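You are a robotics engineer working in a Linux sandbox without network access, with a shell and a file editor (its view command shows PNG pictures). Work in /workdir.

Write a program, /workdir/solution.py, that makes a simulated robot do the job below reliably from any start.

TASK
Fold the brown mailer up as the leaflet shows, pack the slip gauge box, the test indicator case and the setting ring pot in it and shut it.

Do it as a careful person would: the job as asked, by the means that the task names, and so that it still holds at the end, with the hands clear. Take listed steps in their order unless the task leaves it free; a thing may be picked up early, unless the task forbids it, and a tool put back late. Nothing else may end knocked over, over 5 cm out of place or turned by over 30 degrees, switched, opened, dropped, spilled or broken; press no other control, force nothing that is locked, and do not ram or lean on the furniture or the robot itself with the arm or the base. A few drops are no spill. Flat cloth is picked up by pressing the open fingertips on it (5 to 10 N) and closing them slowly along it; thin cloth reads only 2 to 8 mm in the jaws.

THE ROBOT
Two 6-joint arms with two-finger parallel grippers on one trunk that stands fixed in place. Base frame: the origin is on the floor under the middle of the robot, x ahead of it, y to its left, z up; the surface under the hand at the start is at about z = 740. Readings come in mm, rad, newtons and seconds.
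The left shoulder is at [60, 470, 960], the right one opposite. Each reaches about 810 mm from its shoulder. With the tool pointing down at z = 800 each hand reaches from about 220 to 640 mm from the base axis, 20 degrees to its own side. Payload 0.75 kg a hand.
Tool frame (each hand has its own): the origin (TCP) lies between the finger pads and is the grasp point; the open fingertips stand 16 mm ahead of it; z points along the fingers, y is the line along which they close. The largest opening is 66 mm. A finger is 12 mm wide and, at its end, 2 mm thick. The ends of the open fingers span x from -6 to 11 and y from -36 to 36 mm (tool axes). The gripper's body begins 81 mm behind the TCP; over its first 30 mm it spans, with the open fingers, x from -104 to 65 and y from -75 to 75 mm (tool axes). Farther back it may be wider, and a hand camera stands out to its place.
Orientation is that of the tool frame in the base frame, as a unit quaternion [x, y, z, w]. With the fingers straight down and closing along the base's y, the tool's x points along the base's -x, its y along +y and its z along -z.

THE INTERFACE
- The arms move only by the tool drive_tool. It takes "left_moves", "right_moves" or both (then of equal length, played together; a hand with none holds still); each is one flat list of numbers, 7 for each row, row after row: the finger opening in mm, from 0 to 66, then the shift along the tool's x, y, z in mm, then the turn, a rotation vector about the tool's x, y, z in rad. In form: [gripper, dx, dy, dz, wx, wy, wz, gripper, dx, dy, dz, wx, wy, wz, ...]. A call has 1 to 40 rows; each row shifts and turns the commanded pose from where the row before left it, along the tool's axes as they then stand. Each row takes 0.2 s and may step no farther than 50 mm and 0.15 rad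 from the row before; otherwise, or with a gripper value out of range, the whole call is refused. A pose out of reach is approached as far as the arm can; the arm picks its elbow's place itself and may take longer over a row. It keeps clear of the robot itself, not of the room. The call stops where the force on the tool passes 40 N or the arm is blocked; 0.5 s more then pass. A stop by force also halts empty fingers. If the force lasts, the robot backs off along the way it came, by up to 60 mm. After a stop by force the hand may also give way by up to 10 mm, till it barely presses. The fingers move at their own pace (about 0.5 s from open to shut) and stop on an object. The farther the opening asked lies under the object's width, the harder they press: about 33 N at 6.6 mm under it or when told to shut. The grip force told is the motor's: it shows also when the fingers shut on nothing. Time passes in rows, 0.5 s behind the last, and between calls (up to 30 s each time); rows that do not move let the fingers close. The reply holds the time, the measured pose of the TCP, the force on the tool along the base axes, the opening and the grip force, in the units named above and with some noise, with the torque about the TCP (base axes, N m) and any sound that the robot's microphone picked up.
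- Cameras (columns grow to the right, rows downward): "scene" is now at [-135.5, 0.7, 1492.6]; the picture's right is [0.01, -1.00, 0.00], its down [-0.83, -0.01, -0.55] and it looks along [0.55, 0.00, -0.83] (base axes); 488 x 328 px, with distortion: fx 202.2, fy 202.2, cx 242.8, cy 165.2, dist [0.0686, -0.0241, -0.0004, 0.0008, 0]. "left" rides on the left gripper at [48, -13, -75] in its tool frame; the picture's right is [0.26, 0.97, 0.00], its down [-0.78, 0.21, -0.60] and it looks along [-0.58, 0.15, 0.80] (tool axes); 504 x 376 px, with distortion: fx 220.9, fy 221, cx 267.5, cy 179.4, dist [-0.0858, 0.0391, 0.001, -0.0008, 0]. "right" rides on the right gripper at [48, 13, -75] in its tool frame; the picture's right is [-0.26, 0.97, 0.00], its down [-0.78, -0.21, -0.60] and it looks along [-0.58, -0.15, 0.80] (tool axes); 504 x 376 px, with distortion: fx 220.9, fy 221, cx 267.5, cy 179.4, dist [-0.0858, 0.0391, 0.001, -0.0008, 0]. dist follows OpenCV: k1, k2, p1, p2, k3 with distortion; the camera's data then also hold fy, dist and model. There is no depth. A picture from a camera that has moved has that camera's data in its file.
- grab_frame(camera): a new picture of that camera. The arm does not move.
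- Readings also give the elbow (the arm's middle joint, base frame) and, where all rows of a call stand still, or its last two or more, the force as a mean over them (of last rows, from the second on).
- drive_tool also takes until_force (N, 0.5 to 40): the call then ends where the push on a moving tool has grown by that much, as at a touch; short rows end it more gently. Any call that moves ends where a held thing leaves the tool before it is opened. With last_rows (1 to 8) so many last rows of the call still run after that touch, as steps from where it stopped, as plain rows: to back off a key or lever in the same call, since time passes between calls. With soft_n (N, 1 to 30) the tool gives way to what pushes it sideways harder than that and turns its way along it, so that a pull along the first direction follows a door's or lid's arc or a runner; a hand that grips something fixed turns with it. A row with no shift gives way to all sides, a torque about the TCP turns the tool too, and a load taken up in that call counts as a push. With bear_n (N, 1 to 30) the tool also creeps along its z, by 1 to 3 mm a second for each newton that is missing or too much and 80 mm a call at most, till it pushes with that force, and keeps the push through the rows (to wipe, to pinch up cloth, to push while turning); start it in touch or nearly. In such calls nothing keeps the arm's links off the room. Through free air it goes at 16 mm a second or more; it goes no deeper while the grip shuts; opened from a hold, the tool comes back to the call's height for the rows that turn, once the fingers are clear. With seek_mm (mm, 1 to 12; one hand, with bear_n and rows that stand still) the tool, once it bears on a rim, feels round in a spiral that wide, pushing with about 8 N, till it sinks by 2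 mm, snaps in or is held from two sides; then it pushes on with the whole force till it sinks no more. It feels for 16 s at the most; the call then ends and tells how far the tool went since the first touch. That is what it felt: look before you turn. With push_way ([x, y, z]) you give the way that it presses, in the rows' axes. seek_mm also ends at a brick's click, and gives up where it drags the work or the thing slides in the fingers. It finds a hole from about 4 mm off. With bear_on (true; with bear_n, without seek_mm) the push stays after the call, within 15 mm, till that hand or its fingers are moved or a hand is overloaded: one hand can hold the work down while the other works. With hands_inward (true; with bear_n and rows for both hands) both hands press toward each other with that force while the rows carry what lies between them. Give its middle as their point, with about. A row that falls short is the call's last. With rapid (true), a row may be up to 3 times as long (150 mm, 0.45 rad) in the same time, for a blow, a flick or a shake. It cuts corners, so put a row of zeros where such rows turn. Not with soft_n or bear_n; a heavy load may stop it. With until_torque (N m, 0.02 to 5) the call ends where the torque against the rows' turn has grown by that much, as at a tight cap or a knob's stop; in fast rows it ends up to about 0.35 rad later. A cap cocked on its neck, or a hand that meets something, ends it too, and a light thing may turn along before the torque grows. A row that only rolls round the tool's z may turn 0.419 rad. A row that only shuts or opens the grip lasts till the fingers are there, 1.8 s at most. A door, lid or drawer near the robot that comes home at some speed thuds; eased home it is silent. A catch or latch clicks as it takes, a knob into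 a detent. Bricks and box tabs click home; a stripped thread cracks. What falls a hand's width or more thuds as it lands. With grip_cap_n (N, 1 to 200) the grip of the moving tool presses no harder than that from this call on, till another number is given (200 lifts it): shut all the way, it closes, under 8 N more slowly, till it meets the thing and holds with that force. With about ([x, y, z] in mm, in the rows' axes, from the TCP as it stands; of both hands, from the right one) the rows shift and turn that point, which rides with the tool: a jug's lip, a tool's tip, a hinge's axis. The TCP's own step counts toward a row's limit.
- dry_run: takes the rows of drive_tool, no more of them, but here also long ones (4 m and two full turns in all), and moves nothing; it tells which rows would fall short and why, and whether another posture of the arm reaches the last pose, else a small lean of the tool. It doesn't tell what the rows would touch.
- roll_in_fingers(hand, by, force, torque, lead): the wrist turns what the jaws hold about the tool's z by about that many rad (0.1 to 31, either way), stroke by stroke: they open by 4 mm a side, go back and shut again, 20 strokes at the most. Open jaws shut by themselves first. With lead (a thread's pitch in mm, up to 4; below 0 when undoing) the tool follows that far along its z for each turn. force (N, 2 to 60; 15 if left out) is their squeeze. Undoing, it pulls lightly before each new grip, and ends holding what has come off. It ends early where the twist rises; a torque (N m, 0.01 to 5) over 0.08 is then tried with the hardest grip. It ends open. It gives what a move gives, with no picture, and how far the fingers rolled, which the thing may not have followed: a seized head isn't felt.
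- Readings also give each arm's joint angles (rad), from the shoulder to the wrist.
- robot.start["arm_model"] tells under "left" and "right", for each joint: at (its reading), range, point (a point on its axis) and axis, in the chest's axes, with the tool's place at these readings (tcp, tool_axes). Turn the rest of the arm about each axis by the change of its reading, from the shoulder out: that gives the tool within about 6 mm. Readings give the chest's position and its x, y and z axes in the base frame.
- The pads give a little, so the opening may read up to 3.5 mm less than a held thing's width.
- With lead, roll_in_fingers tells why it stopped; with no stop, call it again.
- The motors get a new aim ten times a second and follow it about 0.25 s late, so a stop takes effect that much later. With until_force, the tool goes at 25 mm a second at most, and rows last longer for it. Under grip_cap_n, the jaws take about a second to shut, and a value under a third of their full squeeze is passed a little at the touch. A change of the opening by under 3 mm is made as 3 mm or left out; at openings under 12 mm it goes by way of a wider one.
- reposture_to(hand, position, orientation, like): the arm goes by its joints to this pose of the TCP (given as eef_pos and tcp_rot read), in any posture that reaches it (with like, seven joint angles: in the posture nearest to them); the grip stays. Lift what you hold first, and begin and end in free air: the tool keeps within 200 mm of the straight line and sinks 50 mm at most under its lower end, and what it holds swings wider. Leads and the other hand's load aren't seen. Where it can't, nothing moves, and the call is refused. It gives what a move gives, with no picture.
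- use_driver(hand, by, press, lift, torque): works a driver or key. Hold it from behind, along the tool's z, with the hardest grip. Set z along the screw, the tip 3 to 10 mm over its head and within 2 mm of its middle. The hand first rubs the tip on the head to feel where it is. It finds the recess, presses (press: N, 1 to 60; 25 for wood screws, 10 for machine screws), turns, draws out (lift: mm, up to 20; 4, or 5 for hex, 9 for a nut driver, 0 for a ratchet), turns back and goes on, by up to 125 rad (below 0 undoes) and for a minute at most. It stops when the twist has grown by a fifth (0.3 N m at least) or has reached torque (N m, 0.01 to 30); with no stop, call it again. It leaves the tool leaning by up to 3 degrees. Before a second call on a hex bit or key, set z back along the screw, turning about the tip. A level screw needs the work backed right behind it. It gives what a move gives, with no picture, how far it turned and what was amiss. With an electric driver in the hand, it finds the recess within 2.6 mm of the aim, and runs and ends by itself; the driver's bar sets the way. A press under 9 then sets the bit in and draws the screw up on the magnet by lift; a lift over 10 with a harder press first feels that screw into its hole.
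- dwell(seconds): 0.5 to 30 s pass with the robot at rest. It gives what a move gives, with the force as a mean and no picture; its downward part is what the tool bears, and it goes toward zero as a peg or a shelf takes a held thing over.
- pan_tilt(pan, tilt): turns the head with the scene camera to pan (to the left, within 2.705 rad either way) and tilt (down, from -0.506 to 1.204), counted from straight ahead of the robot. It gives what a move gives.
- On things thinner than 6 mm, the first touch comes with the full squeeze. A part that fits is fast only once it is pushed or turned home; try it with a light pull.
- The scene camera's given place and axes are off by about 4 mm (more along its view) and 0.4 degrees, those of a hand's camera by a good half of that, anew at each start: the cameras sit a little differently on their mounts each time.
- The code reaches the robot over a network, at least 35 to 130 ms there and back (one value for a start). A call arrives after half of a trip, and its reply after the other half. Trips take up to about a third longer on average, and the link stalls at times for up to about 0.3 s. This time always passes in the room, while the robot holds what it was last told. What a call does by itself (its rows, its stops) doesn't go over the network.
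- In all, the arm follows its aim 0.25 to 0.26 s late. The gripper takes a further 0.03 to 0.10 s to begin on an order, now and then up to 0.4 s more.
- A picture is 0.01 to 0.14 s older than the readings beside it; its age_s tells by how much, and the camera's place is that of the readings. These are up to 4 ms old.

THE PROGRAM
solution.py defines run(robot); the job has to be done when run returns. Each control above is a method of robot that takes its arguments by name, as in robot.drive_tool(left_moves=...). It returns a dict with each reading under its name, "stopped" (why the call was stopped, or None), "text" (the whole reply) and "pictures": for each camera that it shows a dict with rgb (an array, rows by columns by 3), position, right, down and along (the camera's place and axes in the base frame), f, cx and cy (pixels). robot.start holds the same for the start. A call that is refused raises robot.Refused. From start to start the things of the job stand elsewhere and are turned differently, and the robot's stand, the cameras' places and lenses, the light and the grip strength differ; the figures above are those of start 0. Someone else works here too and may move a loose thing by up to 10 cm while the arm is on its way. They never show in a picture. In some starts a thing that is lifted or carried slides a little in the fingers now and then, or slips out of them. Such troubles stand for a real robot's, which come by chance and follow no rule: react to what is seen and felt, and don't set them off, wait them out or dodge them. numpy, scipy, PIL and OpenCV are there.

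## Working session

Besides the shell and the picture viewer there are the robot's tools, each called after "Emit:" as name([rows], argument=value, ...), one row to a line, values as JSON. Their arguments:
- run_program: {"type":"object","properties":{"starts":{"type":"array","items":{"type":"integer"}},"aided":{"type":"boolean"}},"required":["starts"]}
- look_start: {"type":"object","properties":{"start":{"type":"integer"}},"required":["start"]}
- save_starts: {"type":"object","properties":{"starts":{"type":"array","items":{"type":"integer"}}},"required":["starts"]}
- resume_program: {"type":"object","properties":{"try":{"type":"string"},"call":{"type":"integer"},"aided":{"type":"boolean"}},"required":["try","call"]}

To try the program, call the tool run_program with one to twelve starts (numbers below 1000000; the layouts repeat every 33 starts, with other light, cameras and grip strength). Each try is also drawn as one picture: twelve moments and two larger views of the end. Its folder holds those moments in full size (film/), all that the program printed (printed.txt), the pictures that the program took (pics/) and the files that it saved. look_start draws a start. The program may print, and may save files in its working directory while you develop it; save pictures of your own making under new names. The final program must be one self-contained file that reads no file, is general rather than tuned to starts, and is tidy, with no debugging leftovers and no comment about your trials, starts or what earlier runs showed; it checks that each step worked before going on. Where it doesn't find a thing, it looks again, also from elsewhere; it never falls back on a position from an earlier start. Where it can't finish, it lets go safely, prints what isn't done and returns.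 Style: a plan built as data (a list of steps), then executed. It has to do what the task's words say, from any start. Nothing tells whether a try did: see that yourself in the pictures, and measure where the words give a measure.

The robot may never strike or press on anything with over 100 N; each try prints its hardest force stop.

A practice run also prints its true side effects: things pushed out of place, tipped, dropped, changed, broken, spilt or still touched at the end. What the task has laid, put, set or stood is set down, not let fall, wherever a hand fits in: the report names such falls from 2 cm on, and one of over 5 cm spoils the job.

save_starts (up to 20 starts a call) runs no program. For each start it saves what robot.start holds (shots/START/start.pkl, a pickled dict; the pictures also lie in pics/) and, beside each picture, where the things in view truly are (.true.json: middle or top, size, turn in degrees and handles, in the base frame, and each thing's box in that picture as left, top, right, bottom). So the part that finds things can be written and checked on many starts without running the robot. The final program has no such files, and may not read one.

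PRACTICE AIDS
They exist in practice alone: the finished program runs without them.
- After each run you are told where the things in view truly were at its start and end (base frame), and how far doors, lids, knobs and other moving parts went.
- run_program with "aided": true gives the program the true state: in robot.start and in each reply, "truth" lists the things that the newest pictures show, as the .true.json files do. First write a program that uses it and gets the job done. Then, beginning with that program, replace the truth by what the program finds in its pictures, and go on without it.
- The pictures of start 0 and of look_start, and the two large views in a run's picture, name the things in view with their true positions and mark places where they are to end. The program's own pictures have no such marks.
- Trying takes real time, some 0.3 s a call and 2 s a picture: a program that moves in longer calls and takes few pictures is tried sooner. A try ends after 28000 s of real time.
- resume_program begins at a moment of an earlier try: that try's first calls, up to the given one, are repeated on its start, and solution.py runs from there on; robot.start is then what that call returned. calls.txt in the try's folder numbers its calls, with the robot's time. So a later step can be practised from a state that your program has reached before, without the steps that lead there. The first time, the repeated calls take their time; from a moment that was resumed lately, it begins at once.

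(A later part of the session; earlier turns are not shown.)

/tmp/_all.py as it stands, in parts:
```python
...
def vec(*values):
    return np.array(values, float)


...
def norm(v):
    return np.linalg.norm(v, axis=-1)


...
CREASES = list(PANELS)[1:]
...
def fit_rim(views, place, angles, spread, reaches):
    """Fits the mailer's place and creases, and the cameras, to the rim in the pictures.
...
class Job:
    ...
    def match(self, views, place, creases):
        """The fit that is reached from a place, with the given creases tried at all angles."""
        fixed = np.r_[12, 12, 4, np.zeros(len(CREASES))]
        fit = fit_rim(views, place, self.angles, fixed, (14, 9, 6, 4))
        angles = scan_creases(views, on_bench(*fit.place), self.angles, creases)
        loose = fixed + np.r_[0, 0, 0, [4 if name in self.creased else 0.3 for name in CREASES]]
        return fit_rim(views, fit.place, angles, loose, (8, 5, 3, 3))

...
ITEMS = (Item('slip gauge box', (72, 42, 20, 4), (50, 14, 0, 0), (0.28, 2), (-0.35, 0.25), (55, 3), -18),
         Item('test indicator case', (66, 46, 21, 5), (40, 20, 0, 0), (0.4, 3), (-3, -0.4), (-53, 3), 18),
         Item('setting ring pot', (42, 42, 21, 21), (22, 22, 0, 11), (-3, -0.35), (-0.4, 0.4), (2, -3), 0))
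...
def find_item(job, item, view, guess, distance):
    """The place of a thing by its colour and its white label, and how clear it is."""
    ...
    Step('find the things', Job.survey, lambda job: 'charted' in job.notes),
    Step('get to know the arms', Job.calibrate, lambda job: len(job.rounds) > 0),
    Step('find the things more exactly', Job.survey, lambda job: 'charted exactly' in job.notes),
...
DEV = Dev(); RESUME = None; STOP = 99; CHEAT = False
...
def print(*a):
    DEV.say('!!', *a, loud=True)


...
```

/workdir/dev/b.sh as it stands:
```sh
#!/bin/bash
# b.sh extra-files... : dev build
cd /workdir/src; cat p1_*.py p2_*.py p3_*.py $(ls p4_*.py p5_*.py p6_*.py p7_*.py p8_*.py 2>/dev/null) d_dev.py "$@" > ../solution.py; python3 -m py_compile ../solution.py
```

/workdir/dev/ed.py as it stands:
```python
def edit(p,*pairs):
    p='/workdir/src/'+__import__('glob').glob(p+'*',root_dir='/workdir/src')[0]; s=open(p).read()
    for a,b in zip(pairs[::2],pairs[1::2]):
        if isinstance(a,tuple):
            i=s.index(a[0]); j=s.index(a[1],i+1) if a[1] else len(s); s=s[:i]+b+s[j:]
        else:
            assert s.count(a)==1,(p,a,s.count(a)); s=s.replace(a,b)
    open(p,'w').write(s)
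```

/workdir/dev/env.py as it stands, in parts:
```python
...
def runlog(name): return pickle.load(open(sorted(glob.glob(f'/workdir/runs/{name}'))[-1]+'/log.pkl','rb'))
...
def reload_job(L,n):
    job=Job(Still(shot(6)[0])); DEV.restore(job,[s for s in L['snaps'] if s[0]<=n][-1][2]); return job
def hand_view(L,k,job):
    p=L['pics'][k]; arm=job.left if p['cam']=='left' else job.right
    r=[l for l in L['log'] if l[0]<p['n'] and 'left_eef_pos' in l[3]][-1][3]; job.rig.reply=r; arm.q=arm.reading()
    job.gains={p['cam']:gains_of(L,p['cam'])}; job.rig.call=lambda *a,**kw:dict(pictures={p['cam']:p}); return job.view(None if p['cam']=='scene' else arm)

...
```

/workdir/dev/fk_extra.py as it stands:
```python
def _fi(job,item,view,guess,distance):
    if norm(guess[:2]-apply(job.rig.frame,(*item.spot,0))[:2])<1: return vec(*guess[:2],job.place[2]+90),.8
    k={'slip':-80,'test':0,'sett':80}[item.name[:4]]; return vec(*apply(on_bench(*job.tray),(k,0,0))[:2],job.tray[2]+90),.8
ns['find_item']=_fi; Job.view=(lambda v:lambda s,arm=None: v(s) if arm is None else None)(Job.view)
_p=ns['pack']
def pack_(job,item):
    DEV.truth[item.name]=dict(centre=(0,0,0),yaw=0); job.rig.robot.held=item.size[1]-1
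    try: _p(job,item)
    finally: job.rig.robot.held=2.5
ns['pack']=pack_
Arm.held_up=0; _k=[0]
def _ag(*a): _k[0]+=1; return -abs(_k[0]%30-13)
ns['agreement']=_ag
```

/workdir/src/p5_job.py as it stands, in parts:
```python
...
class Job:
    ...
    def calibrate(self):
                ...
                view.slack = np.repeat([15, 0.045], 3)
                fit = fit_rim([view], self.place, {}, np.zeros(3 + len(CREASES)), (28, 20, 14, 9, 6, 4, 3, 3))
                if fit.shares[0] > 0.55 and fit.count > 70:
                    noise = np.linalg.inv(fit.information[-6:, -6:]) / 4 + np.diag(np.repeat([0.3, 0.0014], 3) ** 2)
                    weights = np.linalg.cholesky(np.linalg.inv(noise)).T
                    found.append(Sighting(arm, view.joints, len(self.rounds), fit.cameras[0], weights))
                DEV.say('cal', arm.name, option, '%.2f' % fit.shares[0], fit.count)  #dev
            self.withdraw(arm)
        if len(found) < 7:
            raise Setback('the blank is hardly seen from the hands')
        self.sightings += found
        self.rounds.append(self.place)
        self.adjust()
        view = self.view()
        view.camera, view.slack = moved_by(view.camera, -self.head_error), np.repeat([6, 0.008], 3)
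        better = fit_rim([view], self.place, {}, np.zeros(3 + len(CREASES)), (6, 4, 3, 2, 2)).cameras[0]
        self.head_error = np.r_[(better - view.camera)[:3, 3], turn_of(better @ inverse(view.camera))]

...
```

```bash
cd /workdir && cat > /tmp/it.py <<'E'
import sys; A=sys.argv[1:]
exec(open('/workdir/dev/env.py').read())
DEV.item=lambda *a:None
rows=[]
for d in sorted(sum((glob.glob(f'/workdir/runs/{r}*') for r in A),[])):
    L=pickle.load(open(d+'/log.pkl','rb')); out=[]
    for k,name,cam,guess,dist,bias in L['items']:
        p=L['pics'][k]; t=p['truth'].get(name)
        if not t: continue
        item=[i for i in ITEMS if i.name==name][0]; res=[]
        for WB in (False,True):
            job=reload_job(L,p['n']); v=hand_view(L,k,job); v.camera=cam
            pl,c=find_item(job,item,v,guess,dist); res+=[c,norm(pl[:2]-bias[:2]-t['centre'][:2])]
        rows.append((name,d.split('/')[-1],p['n'],*res))
for it in ITEMS:
    r=[x for x in rows if x[0]==it.name]; a=vec(*[x[3:] for x in r])
    print(it.name,len(r),'clear',np.percentile(a[:,0],[0,5,50])*100,np.percentile(a[:,2],[0,5,50])*100,'err',np.percentile(a[:,1],[50,95,100]),np.percentile(a[:,3],[50,95,100]))
    for x in r:
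        if x[5]<.38 or x[6]>12: print('   ',x[1:3],np.round(x[3:],2).tolist())
E
python3 /tmp/it.py 080 079 2>&1 | tail -40
```

```text
slip gauge box 51 clear [45.1 53.2 70.2] [43.  51.  67.1] err [ 1.9  7.4 10.3] [ 1.9  7.4 10.3]
test indicator case 51 clear [69.2 71.3 83.2] [67.4 68.7 81.9] err [1.5 5.3 7.2] [1.7 5.  7.2]
setting ring pot 56 clear [40.4 41.5 61.6] [40.3 41.4 62.7] err [2.2 5.4 6.9] [2.3 5.4 7.2]
```

```bash
cd /workdir && cat > /tmp/q.py <<'E'
exec(open('/workdir/dev/env.py').read())
import re
for d in sorted(glob.glob('/workdir/runs/07[6-9]_*')+glob.glob('/workdir/runs/080_*')):
    L=pickle.load(open(d+'/log.pkl','rb')); c=[[0,0]]
    for _,l in L['lines']:
        m=re.match(r'\d+ cal (\w+) \(.*\) ([\d.]+) (\d+)',l)
        if m and float(m[2])>.55 and int(m[3])>70: c[-1][m[1]=='right']+=1
        if ' adjust' in l: c.append([0,0])
    if c[:-1] and np.min(c[:-1])<7: print(d.split('/')[-1],c[:-1])
for run in ('080_start73','080_start61','079_start63'):
    L=runlog(run); o=[]
    for k,p in enumerate(L['pics']):
        if 'get to know' in p['tag'] and p['cam']==('left' if '63' in run else 'right'):
            job=reload_job(L,p['n']); v=hand_view(L,k,job); v.slack=np.repeat([15,.045],3)
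            f=fit_rim([v],job.place,{},np.zeros(3+len(CREASES)),(28,20,14,9,6,4,3,3)); o.append('%.2f/%d'%(f.shares[0],f.count))
    print(run,*o)
E
python3 /tmp/q.py
```

```text
077_start35 [[3, 8], [8, 8]]
078_start48 [[3, 8], [8, 8]]
079_start36 [[2, 8], [8, 8]]
079_start44 [[2, 8], [8, 8]]
079_start58 [[3, 8], [8, 8]]
079_start63 [[2, 8], [7, 8]]
080_start61 [[8, 0], [8, 0]]
080_start69 [[2, 8], [8, 8]]
080_start73 [[8, 0], [8, 0]]
080_start81 [[3, 8], [8, 8]]
080_start73 0.86/169 0.86/195 0.71/115 0.94/176 0.89/152 0.74/145 0.84/176 0.84/181 0.90/186 0.89/177 0.90/175 0.83/158 0.90/181 0.80/151 0.77/140 0.97/159 0.78/137 0.92/183
080_start61 0.87/180 0.90/223 0.76/107 0.91/160 0.93/140 0.82/156 0.89/157 0.87/162 0.94/192 0.94/186 0.92/178 0.74/140 0.91/188 0.82/152 0.87/142 0.98/155 0.89/139 0.97/184
079_start63 0.86/164 0.82/176 0.79/135 0.92/176 0.82/143 0.83/149 0.93/153 0.88/196 0.89/191 0.91/168 0.63/105 0.89/156 0.85/131 0.63/115 0.83/163 0.79/148 0.90/208
```

```bash
cd /workdir && cat > /tmp/e.py <<'E'
exec(open('/workdir/dev/ed.py').read())
edit('p5','''        if len(found) < 7:
''','''        fewest = min(sum(sighting.arm is arm for sighting in found) for arm in self.arms)
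        if len(found) < 7 or self.rounds and fewest < 4:
''')
E
python3 /tmp/e.py; dev/b.sh; python3 dev/fk.py 6 27 12 28 2>&1 | cut -c1-200; rm -rf /tmp/src_082; cp -r src /tmp/src_082
```

```text
6 t 749 leaf [ 645. -140.  -16.] tray [362.7  21.7 176. ] [280. 324. 180.] drags 3 {'back wall up:bench': -3, 'ings in and :stand': 3}
27 t 747 leaf [ 665. -270.   -4.] tray [372.   63.7   3.5] [310. 360.   0.] drags 3 {'back wall up:bench': -4, 'ings in and :stand': 3}
12 t 746 leaf [ 675. -135.  -10.] tray [411.7 140.7   3. ] [322. 360.   0.] drags 3 {'back wall up:bench': -4, 'ings in and :stand': 3}
28 t 721 leaf [755.  20.   0.] tray [432.7 255.   76.5] [388. 420.  90.] drags 2 {'back wall up:bench': -3, 'ings in and :stand': 3}
```

Emit:
run_program(starts=[57,61,64,69,72,73,47,56,58,60], aided=true)

```text
start 57: the program ran to its end; ended at 1044 s after 605 calls; force stops 0; side effects: none; picture: runs/083_start57/film.png
truly, at the start (base frame, mm): brown mailer middle [348.0, -96.0, 741.0], turned -87.0 degrees; slip gauge box middle [553.0, 241.0, 754.0], turned -89.0 degrees; brown mailer inside top [352.0, -96.0, 743.0], turned -87.0 degrees; test indicator case middle [473.0, 246.0, 754.0], turned -98.0 degrees; setting ring pot middle [395.0, 250.0, 754.0], turned -93.0 degrees; brown mailer front wall middle [265.0, -99.0, 741.0], turned to 0.0 degrees (shut 90.0, open 0.0); outgoing tray middle [473.0, 246.0, 747.0], turned -93.0 degrees; brown mailer back wall middle [431.0, -92.0, 741.0], turned to -0.0 degrees (shut 90.0, open 0.0); brown mailer right outer wall middle [353.0, -221.0, 741.0], turned to -0.0 degrees (shut 90.0, open 0.0); brown mailer right front ear middle [272.0, -219.0, 741.0], turned to -0.0 degrees (shut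 90.0, open 0.0); brown mailer left outer wall middle [342.0, 29.0, 741.0], turned to -0.0 degrees (shut 90.0, open 0.0); brown mailer right back ear middle [435.0, -212.0, 741.0], turned to 0.0 degrees (shut 90.0, open 0.0); brown mailer left front ear middle [261.0, 20.0, 741.0], turned to -0.0 degrees (shut 90.0, open 0.0); brown mailer right wall top middle [355.0, -250.0, 741.0], turned to 0.0 degrees (shut 90.0, open 0.0); brown mailer left back ear middle [424.0, 27.0, 741.0], turned to 0.0 degrees (shut 90.0, open 0.0); brown mailer left wall top middle [341.0, 59.0, 741.0], turned to 0.0 degrees (shut 90.0, open 0.0)
truly, at the end (base frame, mm): brown mailer left wall top middle [391.0, 82.0, 795.0], turned to 79.9 degrees (shut 90.0, open 0.0); brown mailer right wall top middle [385.0, -108.0, 795.0], turned to 80.1 degrees (shut 90.0, open 0.0); brown mailer left lid wing middle [391.0, 74.0, 773.0], turned to 88.8 degrees (shut 90.0, open 0.0); brown mailer left inner wall middle [391.0, 78.0, 770.0], turned to 99.2 degrees (shut 90.0, open 0.0); brown mailer left outer wall middle [391.0, 86.0, 768.0], turned to 89.6 degrees (shut 90.0, open 0.0); brown mailer right lid wing middle [386.0, -100.0, 773.0], turned to 88.8 degrees (shut 90.0, open 0.0); brown mailer right outer wall middle [385.0, -111.0, 768.0], turned to 89.6 degrees (shut 90.0, open 0.0); brown mailer right inner wall middle [385.0, -104.0, 770.0], turned to 99.0 degrees (shut 90.0, open 0.0); brown mailer lid middle [389.0, -13.0, 792.0], turned to 91.5 degrees (shut 90.0, open 0.0); brown mailer front wall middle [331.0, -11.0, 768.0], turned to 89.4 degrees (shut 90.0, open 0.0); brown mailer tuck flap middle [334.0, -11.0, 767.0], turned to 88.0 degrees (shut 90.0, open 0.0); brown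 mailer back wall middle [444.0, -15.0, 768.0], turned to 90.9 degrees (shut 90.0, open 0.0); outgoing tray middle [474.0, 247.0, 747.0], turned -94.0 degrees; red banana plug middle [552.0, 345.0, 746.0], turned -90.0 degrees; red banana plug middle [552.0, 385.0, 746.0], turned -90.0 degrees; black banana plug middle [552.0, -425.0, 746.0], turned -90.0 degrees
truly, parts that move: brown mailer front wall turns from 90 (shut) to 0 (open) degrees: 0 at the start, 0 to 91.4 on the way, 89.4 at the end; brown mailer back wall turns from 90 (shut) to 0 (open) degrees: -0 at the start, -0 to 161.2 on the way, 90.9 at the end; brown mailer right outer wall turns from 90 (shut) to 0 (open) degrees: -0 at the start, -0 to 90.5 on the way, 89.6 at the end; brown mailer right front ear turns from 90 (shut) to 0 (open) degrees: -0 at the start, -0 to 153.2 on the way, 89.5 at the end; brown mailer left outer wall turns from 90 (shut) to 0 (open) degrees: -0 at the start, -0 to 90.5 on the way, 89.6 at the end; brown mailer right back ear turns from 90 (shut) to 0 (open) degrees: 0 at the start, -75.1 to 151.6 on the way, 89.5 at the end; brown mailer left front ear turns from 90 (shut) to 0 (open) degrees: -0 at the start, -0 to 160.3 on the way, 89.5 at the end; brown mailer right wall top turns from 90 (shut) to 0 (open) degrees: 0 at the start, 0 to 98.7 on the way, 80.1 at the end

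start 61: the program ran to its end; ended at 1002 s after 575 calls; force stops 0; side effects: none; picture: runs/083_start61/film.png
truly, at the start (base frame, mm): brown mailer middle [389.0, -111.0, 741.0], turned -93.0 degrees; slip gauge box middle [415.0, 173.0, 754.0], turned 168.0 degrees; brown mailer inside top [393.0, -111.0, 743.0], turned -93.0 degrees; test indicator case middle [437.0, 250.0, 754.0], turned 159.0 degrees; setting ring pot middle [458.0, 326.0, 754.0], turned 164.0 degrees; outgoing tray middle [437.0, 250.0, 747.0], turned 164.0 degrees; brown mailer front wall middle [307.0, -106.0, 741.0], turned to -0.0 degrees (shut 90.0, open 0.0); brown mailer left front ear middle [315.0, 13.0, 741.0], turned to -0.0 degrees (shut 90.0, open 0.0); brown mailer left inner wall middle [400.0, 73.0, 741.0], turned to 0.0 degrees (shut 90.0, open 0.0); brown mailer left wall top middle [399.0, 44.0, 741.0], turned to 0.0 degrees (shut 90.0, open 0.0); brown mailer left outer wall middle [397.0, 14.0, 741.0], turned to -0.0 degrees (shut 90.0, open 0.0); brown mailer right front ear middle [301.0, -226.0, 741.0], turned to -0.0 degrees (shut 90.0, open 0.0); brown mailer right outer wall middle [382.0, -236.0, 741.0], turned to -0.0 degrees (shut 90.0, open 0.0); brown mailer back wall middle [473.0, -116.0, 741.0], turned to -0.0 degrees (shut 90.0, open 0.0); brown mailer left back ear middle [478.0, 4.0, 741.0], turned to 0.0 degrees (shut 90.0, open 0.0); brown mailer right wall top middle [380.0, -266.0, 741.0], turned to 0.0 degrees (shut 90.0, open 0.0)
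truly, at the end (base frame, mm): brown mailer left wall top middle [390.0, 62.0, 795.0], turned to 79.9 degrees (shut 90.0, open 0.0); brown mailer right wall top middle [391.0, -128.0, 795.0], turned to 80.1 degrees (shut 90.0, open 0.0); brown mailer left lid wing middle [391.0, 55.0, 773.0], turned to 88.8 degrees (shut 90.0, open 0.0); brown mailer right lid wing middle [392.0, -120.0, 773.0], turned to 88.8 degrees (shut 90.0, open 0.0); brown mailer left outer wall middle [390.0, 66.0, 768.0], turned to 89.6 degrees (shut 90.0, open 0.0); brown mailer left inner wall middle [390.0, 59.0, 770.0], turned to 99.2 degrees (shut 90.0, open 0.0); brown mailer right inner wall middle [391.0, -124.0, 770.0], turned to 99.0 degrees (shut 90.0, open 0.0); brown mailer right outer wall middle [391.0, -131.0, 768.0], turned to 89.6 degrees (shut 90.0, open 0.0); brown mailer lid middle [392.0, -33.0, 792.0], turned to 91.4 degrees (shut 90.0, open 0.0); brown mailer front wall middle [334.0, -33.0, 768.0], turned to 89.4 degrees (shut 90.0, open 0.0); brown mailer tuck flap middle [337.0, -33.0, 767.0], turned to 88.1 degrees (shut 90.0, open 0.0); brown mailer back wall middle [447.0, -32.0, 768.0], turned to 91.0 degrees (shut 90.0, open 0.0); outgoing tray middle [436.0, 247.0, 747.0], turned 167.0 degrees; red banana plug middle [602.0, 295.0, 746.0], turned -90.0 degrees; red banana plug middle [602.0, 335.0, 746.0], turned -90.0 degrees; yellow banana plug middle [602.0, 380.0, 746.0], turned -90.0 degrees
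truly, parts that move: brown mailer front wall turns from 90 (shut) to 0 (open) degrees: -0 at the start, -0 to 91.6 on the way, 89.4 at the end; brown mailer left front ear turns from 90 (shut) to 0 (open) degrees: -0 at the start, -0 to 155.6 on the way, 89.5 at the end; brown mailer left inner wall turns from 90 (shut) to 0 (open) degrees: 0 at the start, 0 to 110 on the way, 99.2 at the end; brown mailer left wall top turns from 90 (shut) to 0 (open) degrees: 0 at the start, -0.3 to 98.5 on the way, 79.9 at the end; brown mailer left outer wall turns from 90 (shut) to 0 (open) degrees: -0 at the start, -0 to 90.5 on the way, 89.6 at the end; brown mailer right front ear turns from 90 (shut) to 0 (open) degrees: -0 at the start, -0 to 154 on the way, 89.5 at the end; brown mailer right outer wall turns from 90 (shut) to 0 (open) degrees: -0 at the start, -0.1 to 90.5 on the way, 89.6 at the end; brown mailer back wall turns from 90 (shut) to 0 (open) degrees: -0 at the start, -0 to 161.2 on the way, 91 at the end

start 64: the program ran to its end; ended at 1024 s after 586 calls; force stops 0; side effects: none; picture: runs/083_start64/film.png
truly, at the start (base frame, mm): brown mailer middle [471.0, -247.0, 741.0], turned 129.0 degrees; slip gauge box middle [453.0, 45.0, 754.0], turned 99.0 degrees; brown mailer inside top [467.0, -250.0, 743.0], turned 129.0 degrees; test indicator case middle [533.0, 52.0, 754.0], turned 90.0 degrees; setting ring pot middle [610.0, 58.0, 754.0], turned 95.0 degrees; brown mailer back wall middle [406.0, -299.0, 741.0], turned to -0.0 degrees (shut 90.0, open 0.0); brown mailer right back ear middle [332.0, -205.0, 741.0], turned to 0.0 degrees (shut 90.0, open 0.0); brown mailer right outer wall middle [393.0, -150.0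, 741.0], turned to -0.0 degrees (shut 90.0, open 0.0); brown mailer lid middle [342.0, -350.0, 741.0], turned to -0.0 degrees (shut 90.0, open 0.0); brown mailer right lid wing middle [275.0, -268.0, 741.0], turned to 0.0 degrees (shut 90.0, open 0.0); brown mailer right wall top middle [374.0, -126.0, 741.0], turned to 0.0 degrees (shut 90.0, open 0.0); brown mailer front wall middle [535.0, -196.0, 741.0], turned to 0.0 degrees (shut 90.0, open 0.0); brown mailer left back ear middle [481.0, -392.0, 741.0], turned to 0.0 degrees (shut 90.0, open 0.0); brown mailer right front ear middle [460.0, -103.0, 741.0], turned to -0.0 degrees (shut 90.0, open 0.0); brown mailer left outer wall middle [548.0, -345.0, 741.0], turned to -0.0 degrees (shut 90.0, open 0.0); brown mailer right inner wall middle [356.0, -103.0, 741.0], turned to 0.0 degrees (shut 90.0, open 0.0)
truly, at the end (base frame, mm): brown mailer left wall top middle [369.0, -77.0, 795.0], turned to 79.6 degrees (shut 90.0, open 0.0); brown mailer right wall top middle [378.0, -267.0, 795.0], turned to 80.1 degrees (shut 90.0, open 0.0); brown mailer left lid wing middle [370.0, -85.0, 773.0], turned to 88.8 degrees (shut 90.0, open 0.0); brown mailer right lid wing middle [377.0, -259.0, 773.0], turned to 88.8 degrees (shut 90.0, open 0.0); brown mailer left outer wall middle [369.0, -74.0, 768.0], turned to 89.6 degrees (shut 90.0, open 0.0); brown mailer left inner wall middle [369.0, -81.0, 770.0], turned to 99.5 degrees (shut 90.0, open 0.0); brown mailer right inner wall middle [377.0, -263.0, 770.0], turned to 99.0 degrees (shut 90.0, open 0.0); brown mailer right outer wall middle [378.0, -271.0, 768.0], turned to 89.6 degrees (shut 90.0, open 0.0); brown mailer lid middle [374.0, -172.0, 792.0],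 turned to 91.5 degrees (shut 90.0, open 0.0); brown mailer front wall middle [317.0, -175.0, 768.0], turned to 89.4 degrees (shut 90.0, open 0.0); brown mailer tuck flap middle [320.0, -175.0, 767.0], turned to 88.0 degrees (shut 90.0, open 0.0); brown mailer back wall middle [429.0, -170.0, 768.0], turned to 90.9 degrees (shut 90.0, open 0.0); outgoing tray middle [528.0, 50.0, 747.0], turned 94.0 degrees; red banana plug middle [602.0, 195.0, 746.0], turned -90.0 degrees; red banana plug middle [602.0, 235.0, 746.0], turned -90.0 degrees
truly, parts that move: brown mailer back wall turns from 90 (shut) to 0 (open) degrees: -0 at the start, -0 to 161.3 on the way, 90.9 at the end; brown mailer right back ear turns from 90 (shut) to 0 (open) degrees: 0 at the start, -42.3 to 148.6 on the way, 89.5 at the end; brown mailer right outer wall turns from 90 (shut) to 0 (open) degrees: -0 at the start, -0 to 90.5 on the way, 89.6 at the end; brown mailer lid turns from 90 (shut) to 0 (open) degrees: -0 at the start, -1.6 to 91.5 on the way, 91.5 at the end; brown mailer right lid wing turns from 90 (shut) to 0 (open) degrees: 0 at the start, -1.1 to 114.4 on the way, 88.8 at the end; brown mailer right wall top turns from 90 (shut) to 0 (open) degrees: 0 at the start, -0.3 to 98.9 on the way, 80.1 at the end; brown mailer front wall turns from 90 (shut) to 0 (open) degrees: 0 at the start, 0 to 91.4 on the way, 89.4 at the end; brown mailer left back ear turns from 90 (shut) to 0 (open) degrees: 0 at the start, -75.5 to 156.5 on the way, 89.5 at the end

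start 69: the program ran to its end; ended at 1071 s after 584 calls; force stops 0; side effects: none; picture: runs/083_start69/film.png
truly, at the start (base frame, mm): brown mailer middle [360.0, -369.0, 741.0], turned -96.0 degrees; slip gauge box middle [526.0, 2.0, 754.0], turned -90.0 degrees; brown mailer inside top [364.0, -369.0, 743.0], turned -96.0 degrees; test indicator case middle [446.0, 7.0, 754.0], turned -99.0 degrees; setting ring pot middle [369.0, 13.0, 754.0], turned -94.0 degrees; brown mailer back wall middle [443.0, -377.0, 741.0], turned to -0.0 degrees (shut 90.0, open 0.0); brown mailer right back ear middle [429.0, -496.0, 741.0], turned to 0.0 degrees (shut 90.0, open 0.0); brown mailer lid middle [524.0, -385.0, 741.0], turned to -0.0 degrees (shut 90.0, open 0.0); brown mailer right outer wall middle [348.0, -493.0, 741.0], turned to -0.0 degrees (shut 90.0, open 0.0); brown mailer right lid wing middle [514.0, -491.0, 741.0], turned to 0.0 degrees (shut 90.0, open 0.0); brown mailer right wall top middle [345.0, -523.0, 741.0], turned to 0.0 degrees (shut 90.0, open 0.0); brown mailer front wall middle [278.0, -361.0, 741.0], turned to 0.0 degrees (shut 90.0, open 0.0); brown mailer left back ear middle [453.0, -258.0, 741.0], turned to 0.0 degrees (shut 90.0, open 0.0); brown mailer left outer wall middle [372.0, -244.0, 741.0], turned to -0.0 degrees (shut 90.0, open 0.0); brown mailer right inner wall middle [342.0, -552.0, 741.0], turned to 0.0 degrees (shut 90.0, open 0.0); brown mailer right front ear middle [267.0, -480.0, 741.0], turned to -0.0 degrees (shut 90.0, open 0.0)
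truly, at the end (base frame, mm): brown mailer left wall top middle [396.0, -117.0, 795.0], turned to 80.2 degrees (shut 90.0, open 0.0); brown mailer right wall top middle [398.0, -308.0, 795.0], turned to 80.2 degrees (shut 90.0, open 0.0); brown mailer left lid wing middle [396.0, -125.0, 773.0], turned to 88.8 degrees (shut 90.0, open 0.0); brown mailer right front ear middle [366.0, -308.0, 767.0], turned to 89.5 degrees (shut 90.0, open 0.0); brown mailer left outer wall middle [396.0, -114.0, 768.0], turned to 89.6 degrees (shut 90.0, open 0.0); brown mailer left inner wall middle [396.0, -121.0, 770.0], turned to 98.9 degrees (shut 90.0, open 0.0); brown mailer right lid wing middle [398.0, -300.0, 773.0], turned to 88.8 degrees (shut 90.0, open 0.0); brown mailer right inner wall middle [398.0, -304.0, 770.0], turned to 99.0 degrees (shut 90.0, open 0.0); brown mailer right outer wall middle [398.0, -311.0, 768.0], turned to 89.5 degrees (shut 90.0, open 0.0); brown mailer lid middle [398.0, -213.0, 792.0], turned to 91.5 degrees (shut 90.0, open 0.0); brown mailer front wall middle [340.0, -213.0, 768.0], turned to 89.4 degrees (shut 90.0, open 0.0); brown mailer tuck flap middle [343.0, -213.0, 767.0], turned to 88.0 degrees (shut 90.0, open 0.0); outgoing tray middle [447.0, 11.0, 747.0], turned -94.0 degrees; brown mailer back wall middle [453.0, -212.0, 768.0], turned to 90.9 degrees (shut 90.0, open 0.0); red banana plug middle [502.0, 145.0, 746.0], turned -90.0 degrees; red banana plug middle [502.0, 185.0, 746.0], turned -90.0 degrees
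truly, parts that move: brown mailer back wall turns from 90 (shut) to 0 (open) degrees: -0 at the start, -0 to 160.1 on the way, 90.9 at the end; brown mailer right back ear turns from 90 (shut) to 0 (open) degrees: 0 at the start, -39.2 to 149 on the way, 89.5 at the end; brown mailer lid turns from 90 (shut) to 0 (open) degrees: -0 at the start, -0.3 to 91.5 on the way, 91.5 at the end; brown mailer right outer wall turns from 90 (shut) to 0 (open) degrees: -0 at the start, -0 to 90.5 on the way, 89.5 at the end; brown mailer right lid wing turns from 90 (shut) to 0 (open) degrees: 0 at the start, -0.4 to 115.5 on the way, 88.8 at the end; brown mailer right wall top turns from 90 (shut) to 0 (open) degrees: 0 at the start, 0 to 98.3 on the way, 80.2 at the end; brown mailer front wall turns from 90 (shut) to 0 (open) degrees: 0 at the start, 0 to 90.9 on the way, 89.4 at the end; brown mailer left back ear turns from 90 (shut) to 0 (open) degrees: 0 at the start, -71.5 to 148.7 on the way, 89.5 at the end

start 72: the program ran to its end; ended at 923 s after 546 calls; force stops 0; side effects: parcel tray was pushed out of place; picture: runs/083_start72/film.png
truly, at the start (base frame, mm): brown mailer middle [312.0, -312.0, 741.0], turned -107.0 degrees; slip gauge box middle [437.0, 12.0, 754.0], turned -91.0 degrees; brown mailer inside top [316.0, -313.0, 743.0], turned -107.0 degrees; test indicator case middle [358.0, 19.0, 754.0], turned -100.0 degrees; setting ring pot middle [280.0, 26.0, 754.0], turned -95.0 degrees; outgoing tray middle [358.0, 19.0, 747.0], turned -95.0 degrees; brown mailer left inner wall middle [365.0, -136.0, 741.0], turned to 0.0 degrees (shut 90.0, open 0.0); brown mailer left front ear middle [268.0, -174.0, 741.0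], turned to -0.0 degrees (shut 90.0, open 0.0); brown mailer left wall top middle [356.0, -164.0, 741.0], turned to 0.0 degrees (shut 90.0, open 0.0); brown mailer left outer wall middle [348.0, -192.0, 741.0], turned to -0.0 degrees (shut 90.0, open 0.0); red banana plug middle [452.0, 145.0, 746.0], turned -90.0 degrees; brown mailer right back ear middle [356.0, -450.0, 741.0], turned to 0.0 degrees (shut 90.0, open 0.0); red banana plug middle [452.0, 185.0, 746.0], turned -90.0 degrees; brown mailer back wall middle [392.0, -336.0, 741.0], turned to -0.0 degrees (shut 90.0, open 0.0); brown mailer left back ear middle [424.0, -221.0, 741.0], turned to 0.0 degrees (shut 90.0, open 0.0); brown mailer right lid wing middle [440.0, -461.0, 741.0], turned to 0.0 degrees (shut 90.0, open 0.0)
truly, at the end (base frame, mm): brown mailer middle [393.0, -10.0, 741.0], turned -90.0 degrees; slip gauge box middle [396.0, -64.0, 753.0], turned -180.0 degrees; brown mailer inside top [397.0, -10.0, 743.0], turned -90.0 degrees; test indicator case middle [397.0, 39.0, 753.0], turned -180.0 degrees; brown mailer left lid wing middle [449.0, 96.0, 851.0], turned to 1.1 degrees (shut 90.0, open 0.0); brown mailer right lid wing middle [451.0, -116.0, 851.0], turned to -0.5 degrees (shut 90.0, open 0.0); brown mailer tuck flap middle [449.0, -10.0, 927.0], turned to 1.3 degrees (shut 90.0, open 0.0); brown mailer left wall top middle [393.0, 85.0, 795.0], turned to 80.0 degrees (shut 90.0, open 0.0); brown mailer right wall top middle [394.0, -105.0, 795.0], turned to 79.8 degrees (shut 90.0, open 0.0); brown mailer lid middle [450.0, -10.0, 849.0], turned to 0.0 degrees (shut 90.0, open 0.0); brown mailer left inner wall middle [393.0, 81.0, 770.0], turned to 99.1 degrees (shut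 90.0, open 0.0); brown mailer left outer wall middle [393.0, 88.0, 768.0], turned to 89.6 degrees (shut 90.0, open 0.0); brown mailer right inner wall middle [394.0, -102.0, 770.0], turned to 99.3 degrees (shut 90.0, open 0.0); brown mailer right outer wall middle [394.0, -109.0, 768.0], turned to 89.6 degrees (shut 90.0, open 0.0); red banana plug middle [445.0, 154.0, 746.0], turned -92.0 degrees; brown mailer front wall middle [337.0, -11.0, 768.0], turned to 89.9 degrees (shut 90.0, open 0.0)
truly, parts that move: brown mailer left inner wall turns from 90 (shut) to 0 (open) degrees: 0 at the start, 0 to 110.5 on the way, 99.1 at the end; brown mailer left front ear turns from 90 (shut) to 0 (open) degrees: -0 at the start, -0 to 159 on the way, 89.5 at the end; brown mailer left wall top turns from 90 (shut) to 0 (open) degrees: 0 at the start, -0.3 to 99 on the way, 80 at the end; brown mailer left outer wall turns from 90 (shut) to 0 (open) degrees: -0 at the start, -0.3 to 90.5 on the way, 89.6 at the end; brown mailer right back ear turns from 90 (shut) to 0 (open) degrees: 0 at the start, -41.2 to 150.4 on the way, 89.5 at the end; brown mailer back wall turns from 90 (shut) to 0 (open) degrees: -0 at the start, -0 to 160.8 on the way, 90 at the end; brown mailer left back ear turns from 90 (shut) to 0 (open) degrees: 0 at the start, -73.9 to 150.8 on the way, 89.5 at the end; brown mailer right lid wing turns from 90 (shut) to 0 (open) degrees: 0 at the start, -0.5 to 0.2 on the way, -0.5 at the end

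start 73: the program ran to its end; ended at 984 s after 575 calls; force stops 0; side effects: none; picture: runs/083_start73/film.png
truly, at the start (base frame, mm): brown mailer middle [361.0, -150.0, 741.0], turned -81.0 degrees; slip gauge box middle [567.0, 130.0, 754.0], turned -91.0 degrees; brown mailer inside top [365.0, -149.0, 743.0], turned -81.0 degrees; test indicator case middle [487.0, 136.0, 754.0], turned -100.0 degrees; setting ring pot middle [410.0, 143.0, 754.0], turned -95.0 degrees; brown mailer front wall middle [279.0, -162.0, 741.0], turned to 0.0 degrees (shut 90.0, open 0.0); brown mailer left outer wall middle [342.0, -26.0, 741.0], turned to -0.0 degrees (shut 90.0, open 0.0); brown mailer back wall middle [443.0, -137.0, 741.0], turned to -0.0 degrees (shut 90.0, open 0.0); brown mailer left front ear middle [262.0, -44.0, 741.0], turned to -0.0 degrees (shut 90.0, open 0.0); brown mailer left wall top middle [338.0, 3.0, 741.0], turned to 0.0 degrees (shut 90.0, open 0.0); brown mailer left back ear middle [424.0, -19.0, 741.0], turned to 0.0 degrees (shut 90.0, open 0.0); brown mailer right outer wall middle [379.0, -273.0, 741.0], turned to -0.0 degrees (shut 90.0, open 0.0); brown mailer right front ear middle [298.0, -280.0, 741.0], turned to -0.0 degrees (shut 90.0, open 0.0); brown mailer left inner wall middle [333.0, 32.0, 741.0], turned to 0.0 degrees (shut 90.0, open 0.0); brown mailer right back ear middle [459.0, -256.0, 741.0], turned to 0.0 degrees (shut 90.0, open 0.0); brown mailer right wall top middle [384.0, -303.0, 741.0], turned to 0.0 degrees (shut 90.0, open 0.0)
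truly, at the end (base frame, mm): brown mailer left wall top middle [395.0, 9.0, 795.0], turned to 80.8 degrees (shut 90.0, open 0.0); brown mailer right wall top middle [395.0, -182.0, 795.0], turned to 79.7 degrees (shut 90.0, open 0.0); brown mailer left lid wing middle [395.0, 1.0, 773.0], turned to 88.8 degrees (shut 90.0, open 0.0); brown mailer left outer wall middle [395.0, 12.0, 768.0], turned to 89.5 degrees (shut 90.0, open 0.0); brown mailer left inner wall middle [395.0, 5.0, 770.0], turned to 98.4 degrees (shut 90.0, open 0.0); brown mailer right lid wing middle [395.0, -174.0, 773.0], turned to 88.8 degrees (shut 90.0, open 0.0); brown mailer right inner wall middle [395.0, -178.0, 770.0], turned to 99.4 degrees (shut 90.0, open 0.0); brown mailer right outer wall middle [395.0, -185.0, 768.0], turned to 89.6 degrees (shut 90.0, open 0.0); brown mailer lid middle [395.0, -87.0, 792.0], turned to 91.2 degrees (shut 90.0, open 0.0); brown mailer front wall middle [338.0, -87.0, 768.0], turned to 89.3 degrees (shut 90.0, open 0.0); brown mailer tuck flap middle [341.0, -87.0, 767.0], turned to 88.3 degrees (shut 90.0, open 0.0); brown mailer back wall middle [451.0, -86.0, 768.0], turned to 91.2 degrees (shut 90.0, open 0.0); outgoing tray middle [488.0, 140.0, 747.0], turned -97.0 degrees; red banana plug middle [552.0, 245.0, 746.0], turned -90.0 degrees; red banana plug middle [552.0, 285.0, 746.0], turned -90.0 degrees; yellow banana plug middle [552.0, 330.0, 746.0], turned -90.0 degrees
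truly, parts that move: brown mailer front wall turns from 90 (shut) to 0 (open) degrees: 0 at the start, 0 to 91.4 on the way, 89.3 at the end; brown mailer left outer wall turns from 90 (shut) to 0 (open) degrees: -0 at the start, -0 to 90.5 on the way, 89.5 at the end; brown mailer back wall turns from 90 (shut) to 0 (open) degrees: -0 at the start, -0 to 160.9 on the way, 91.2 at the end; brown mailer left front ear turns from 90 (shut) to 0 (open) degrees: -0 at the start, -0 to 158.9 on the way, 89.5 at the end; brown mailer left wall top turns from 90 (shut) to 0 (open) degrees: 0 at the start, -0.3 to 99.2 on the way, 80.8 at the end; brown mailer left back ear turns from 90 (shut) to 0 (open) degrees: 0 at the start, -73.9 to 150.8 on the way, 89.5 at the end; brown mailer right outer wall turns from 90 (shut) to 0 (open) degrees: -0 at the start, -0 to 90.5 on the way, 89.6 at the end; brown mailer right front ear turns from 90 (shut) to 0 (open) degrees: -0 at the start, -0 to 153.5 on the way, 89.5 at the end

start 47: the program ran to its end; ended at 997 s after 567 calls; force stops 0; side effects: none; picture: runs/083_start47/film.png
truly, at the start (base frame, mm): brown mailer middle [339.0, -64.0, 741.0], turned -86.0 degrees; slip gauge box middle [423.0, 226.0, 754.0], turned 83.0 degrees; brown mailer inside top [343.0, -64.0, 743.0], turned -86.0 degrees; test indicator case middle [502.0, 211.0, 754.0], turned 74.0 degrees; setting ring pot middle [579.0, 197.0, 754.0], turned 79.0 degrees; brown mailer front wall middle [256.0, -69.0, 741.0], turned to 0.0 degrees (shut 90.0, open 0.0); red banana plug middle [502.0, 345.0, 746.0], turned -90.0 degrees; red banana plug middle [502.0, 385.0, 746.0], turned -90.0 degrees; brown mailer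 left front ear middle [249.0, 50.0, 741.0], turned to -0.0 degrees (shut 90.0, open 0.0); brown mailer left outer wall middle [330.0, 61.0, 741.0], turned to -0.0 degrees (shut 90.0, open 0.0); yellow banana plug middle [502.0, 430.0, 746.0], turned -90.0 degrees; brown mailer back wall middle [422.0, -58.0, 741.0], turned to -0.0 degrees (shut 90.0, open 0.0); brown mailer left wall top middle [328.0, 91.0, 741.0], turned to 0.0 degrees (shut 90.0, open 0.0); brown mailer right front ear middle [265.0, -189.0, 741.0], turned to -0.0 degrees (shut 90.0, open 0.0); yellow banana plug middle [502.0, 470.0, 746.0], turned -90.0 degrees; brown mailer right outer wall middle [347.0, -189.0, 741.0], turned to -0.0 degrees (shut 90.0, open 0.0)
truly, at the end (base frame, mm): brown mailer left wall top middle [391.0, 81.0, 795.0], turned to 79.5 degrees (shut 90.0, open 0.0); brown mailer right wall top middle [382.0, -109.0, 795.0], turned to 79.9 degrees (shut 90.0, open 0.0); brown mailer left lid wing middle [390.0, 73.0, 773.0], turned to 88.8 degrees (shut 90.0, open 0.0); brown mailer left inner wall middle [390.0, 77.0, 770.0], turned to 99.6 degrees (shut 90.0, open 0.0); brown mailer left outer wall middle [391.0, 85.0, 768.0], turned to 89.6 degrees (shut 90.0, open 0.0); brown mailer right lid wing middle [383.0, -101.0, 773.0], turned to 88.8 degrees (shut 90.0, open 0.0); brown mailer right outer wall middle [382.0, -112.0, 768.0], turned to 89.6 degrees (shut 90.0, open 0.0); brown mailer right inner wall middle [383.0, -105.0, 770.0], turned to 99.2 degrees (shut 90.0, open 0.0); brown mailer lid middle [387.0, -14.0, 792.0], turned to 91.5 degrees (shut 90.0, open 0.0); brown mailer front wall middle [330.0, -11.0, 768.0], turned to 89.4 degrees (shut 90.0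, open 0.0); brown mailer tuck flap middle [333.0, -12.0, 767.0], turned to 88.0 degrees (shut 90.0, open 0.0); brown mailer back wall middle [443.0, -16.0, 768.0], turned to 90.9 degrees (shut 90.0, open 0.0); outgoing tray middle [494.0, 220.0, 747.0], turned 79.0 degrees; red banana plug middle [502.0, 345.0, 746.0], turned -90.0 degrees; red banana plug middle [502.0, 385.0, 746.0], turned -90.0 degrees; black banana plug middle [502.0, -425.0, 746.0], turned -90.0 degrees
truly, parts that move: brown mailer front wall turns from 90 (shut) to 0 (open) degrees: 0 at the start, 0 to 91.1 on the way, 89.4 at the end; brown mailer left front ear turns from 90 (shut) to 0 (open) degrees: -0 at the start, -0 to 155.5 on the way, 89.5 at the end; brown mailer left outer wall turns from 90 (shut) to 0 (open) degrees: -0 at the start, -0 to 90.5 on the way, 89.6 at the end; brown mailer back wall turns from 90 (shut) to 0 (open) degrees: -0 at the start, -0 to 161.3 on the way, 90.9 at the end; brown mailer left wall top turns from 90 (shut) to 0 (open) degrees: 0 at the start, -0.2 to 98.7 on the way, 79.5 at the end; brown mailer right front ear turns from 90 (shut) to 0 (open) degrees: -0 at the start, -0 to 153.6 on the way, 89.5 at the end; brown mailer right outer wall turns from 90 (shut) to 0 (open) degrees: -0 at the start, -0 to 90.5 on the way, 89.6 at the end; brown mailer left back ear turns from 90 (shut) to 0 (open) degrees: 0 at the start, -75.3 to 155 on the way, 89.5 at the end

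start 56: the program ran to its end; ended at 1002 s after 591 calls; force stops 0; side effects: none; picture: runs/083_start56/film.png
truly, at the start (base frame, mm): brown mailer middle [366.0, -157.0, 741.0], turned -60.0 degrees; slip gauge box middle [546.0, 145.0, 754.0], turned -93.0 degrees; brown mailer inside top [369.0, -155.0, 743.0], turned -60.0 degrees; test indicator case middle [466.0, 155.0, 754.0], turned -102.0 degrees; setting ring pot middle [389.0, 165.0, 754.0], turned -97.0 degrees; brown mailer back wall middle [438.0, -116.0, 741.0], turned to -0.0 degrees (shut 90.0, open 0.0); brown mailer front wall middle [294.0, -199.0, 741.0], turned to 0.0 degrees (shut 90.0, open 0.0); brown mailer right outer wall middle [428.0, -266.0, 741.0], turned to -0.0 degrees (shut 90.0, open 0.0); brown mailer right back ear middle [496.0, -220.0, 741.0], turned to 0.0 degrees (shut 90.0, open 0.0); brown mailer left outer wall middle [303.0, -49.0, 741.0], turned to -0.0 degrees (shut 90.0, open 0.0); brown mailer left back ear middle [377.0, -13.0, 741.0], turned to 0.0 degrees (shut 90.0, open 0.0); brown mailer lid middle [508.0, -75.0, 741.0], turned to -0.0 degrees (shut 90.0, open 0.0); brown mailer right wall top middle [443.0, -291.0, 741.0], turned to 0.0 degrees (shut 90.0, open 0.0); brown mailer right front ear middle [355.0, -302.0, 741.0], turned to -0.0 degrees (shut 90.0, open 0.0); brown mailer left wall top middle [289.0, -23.0, 741.0], turned to 0.0 degrees (shut 90.0, open 0.0); brown mailer left front ear middle [235.0, -94.0, 741.0], turned to -0.0 degrees (shut 90.0, open 0.0)
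truly, at the end (base frame, mm): brown mailer left wall top middle [396.0, 25.0, 795.0], turned to 78.8 degrees (shut 90.0, open 0.0); brown mailer right wall top middle [396.0, -165.0, 795.0], turned to 79.9 degrees (shut 90.0, open 0.0); brown mailer left lid wing middle [396.0, 17.0, 773.0], turned to 88.8 degrees (shut 90.0, open 0.0); brown mailer right lid wing middle [396.0, -158.0, 773.0], turned to 88.8 degrees (shut 90.0, open 0.0); brown mailer left inner wall middle [396.0, 21.0, 770.0], turned to 100.3 degrees (shut 90.0, open 0.0); brown mailer left outer wall middle [396.0, 28.0, 768.0], turned to 89.6 degrees (shut 90.0, open 0.0); brown mailer right inner wall middle [396.0, -162.0, 770.0], turned to 99.2 degrees (shut 90.0, open 0.0); brown mailer right outer wall middle [396.0, -169.0, 768.0], turned to 89.6 degrees (shut 90.0, open 0.0); brown mailer lid middle [397.0, -70.0, 792.0], turned to 91.5 degrees (shut 90.0, open 0.0); brown mailer front wall middle [339.0, -70.0, 768.0], turned to 89.4 degrees (shut 90.0, open 0.0); brown mailer tuck flap middle [342.0, -70.0, 767.0], turned to 88.0 degrees (shut 90.0, open 0.0); brown mailer back wall middle [452.0, -70.0, 768.0], turned to 90.9 degrees (shut 90.0, open 0.0); outgoing tray middle [467.0, 154.0, 747.0], turned -98.0 degrees; red banana plug middle [502.0, 295.0, 746.0], turned -90.0 degrees; red banana plug middle [502.0, 335.0, 746.0], turned -90.0 degrees; black banana plug middle [502.0, -475.0, 746.0], turned -90.0 degrees
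truly, parts that move: brown mailer back wall turns from 90 (shut) to 0 (open) degrees: -0 at the start, -0 to 161.2 on the way, 90.9 at the end; brown mailer front wall turns from 90 (shut) to 0 (open) degrees: 0 at the start, 0 to 90.9 on the way, 89.4 at the end; brown mailer right outer wall turns from 90 (shut) to 0 (open) degrees: -0 at the start, -0 to 90.5 on the way, 89.6 at the end; brown mailer right back ear turns from 90 (shut) to 0 (open) degrees: 0 at the start, -75 to 151.4 on the way, 89.5 at the end; brown mailer left outer wall turns from 90 (shut) to 0 (open) degrees: -0 at the start, -0.1 to 90.5 on the way, 89.6 at the end; brown mailer left back ear turns from 90 (shut) to 0 (open) degrees: 0 at the start, -75 to 148.5 on the way, 89.5 at the end; brown mailer lid turns from 90 (shut) to 0 (open) degrees: -0 at the start, -0.4 to 91.5 on the way, 91.5 at the end; brown mailer right wall top turns from 90 (shut) to 0 (open) degrees: 0 at the start, 0 to 99.2 on the way, 79.9 at the end

start 58: the program ran to its end; ended at 1014 s after 572 calls; force stops 0; side effects: none; picture: runs/083_start58/film.png
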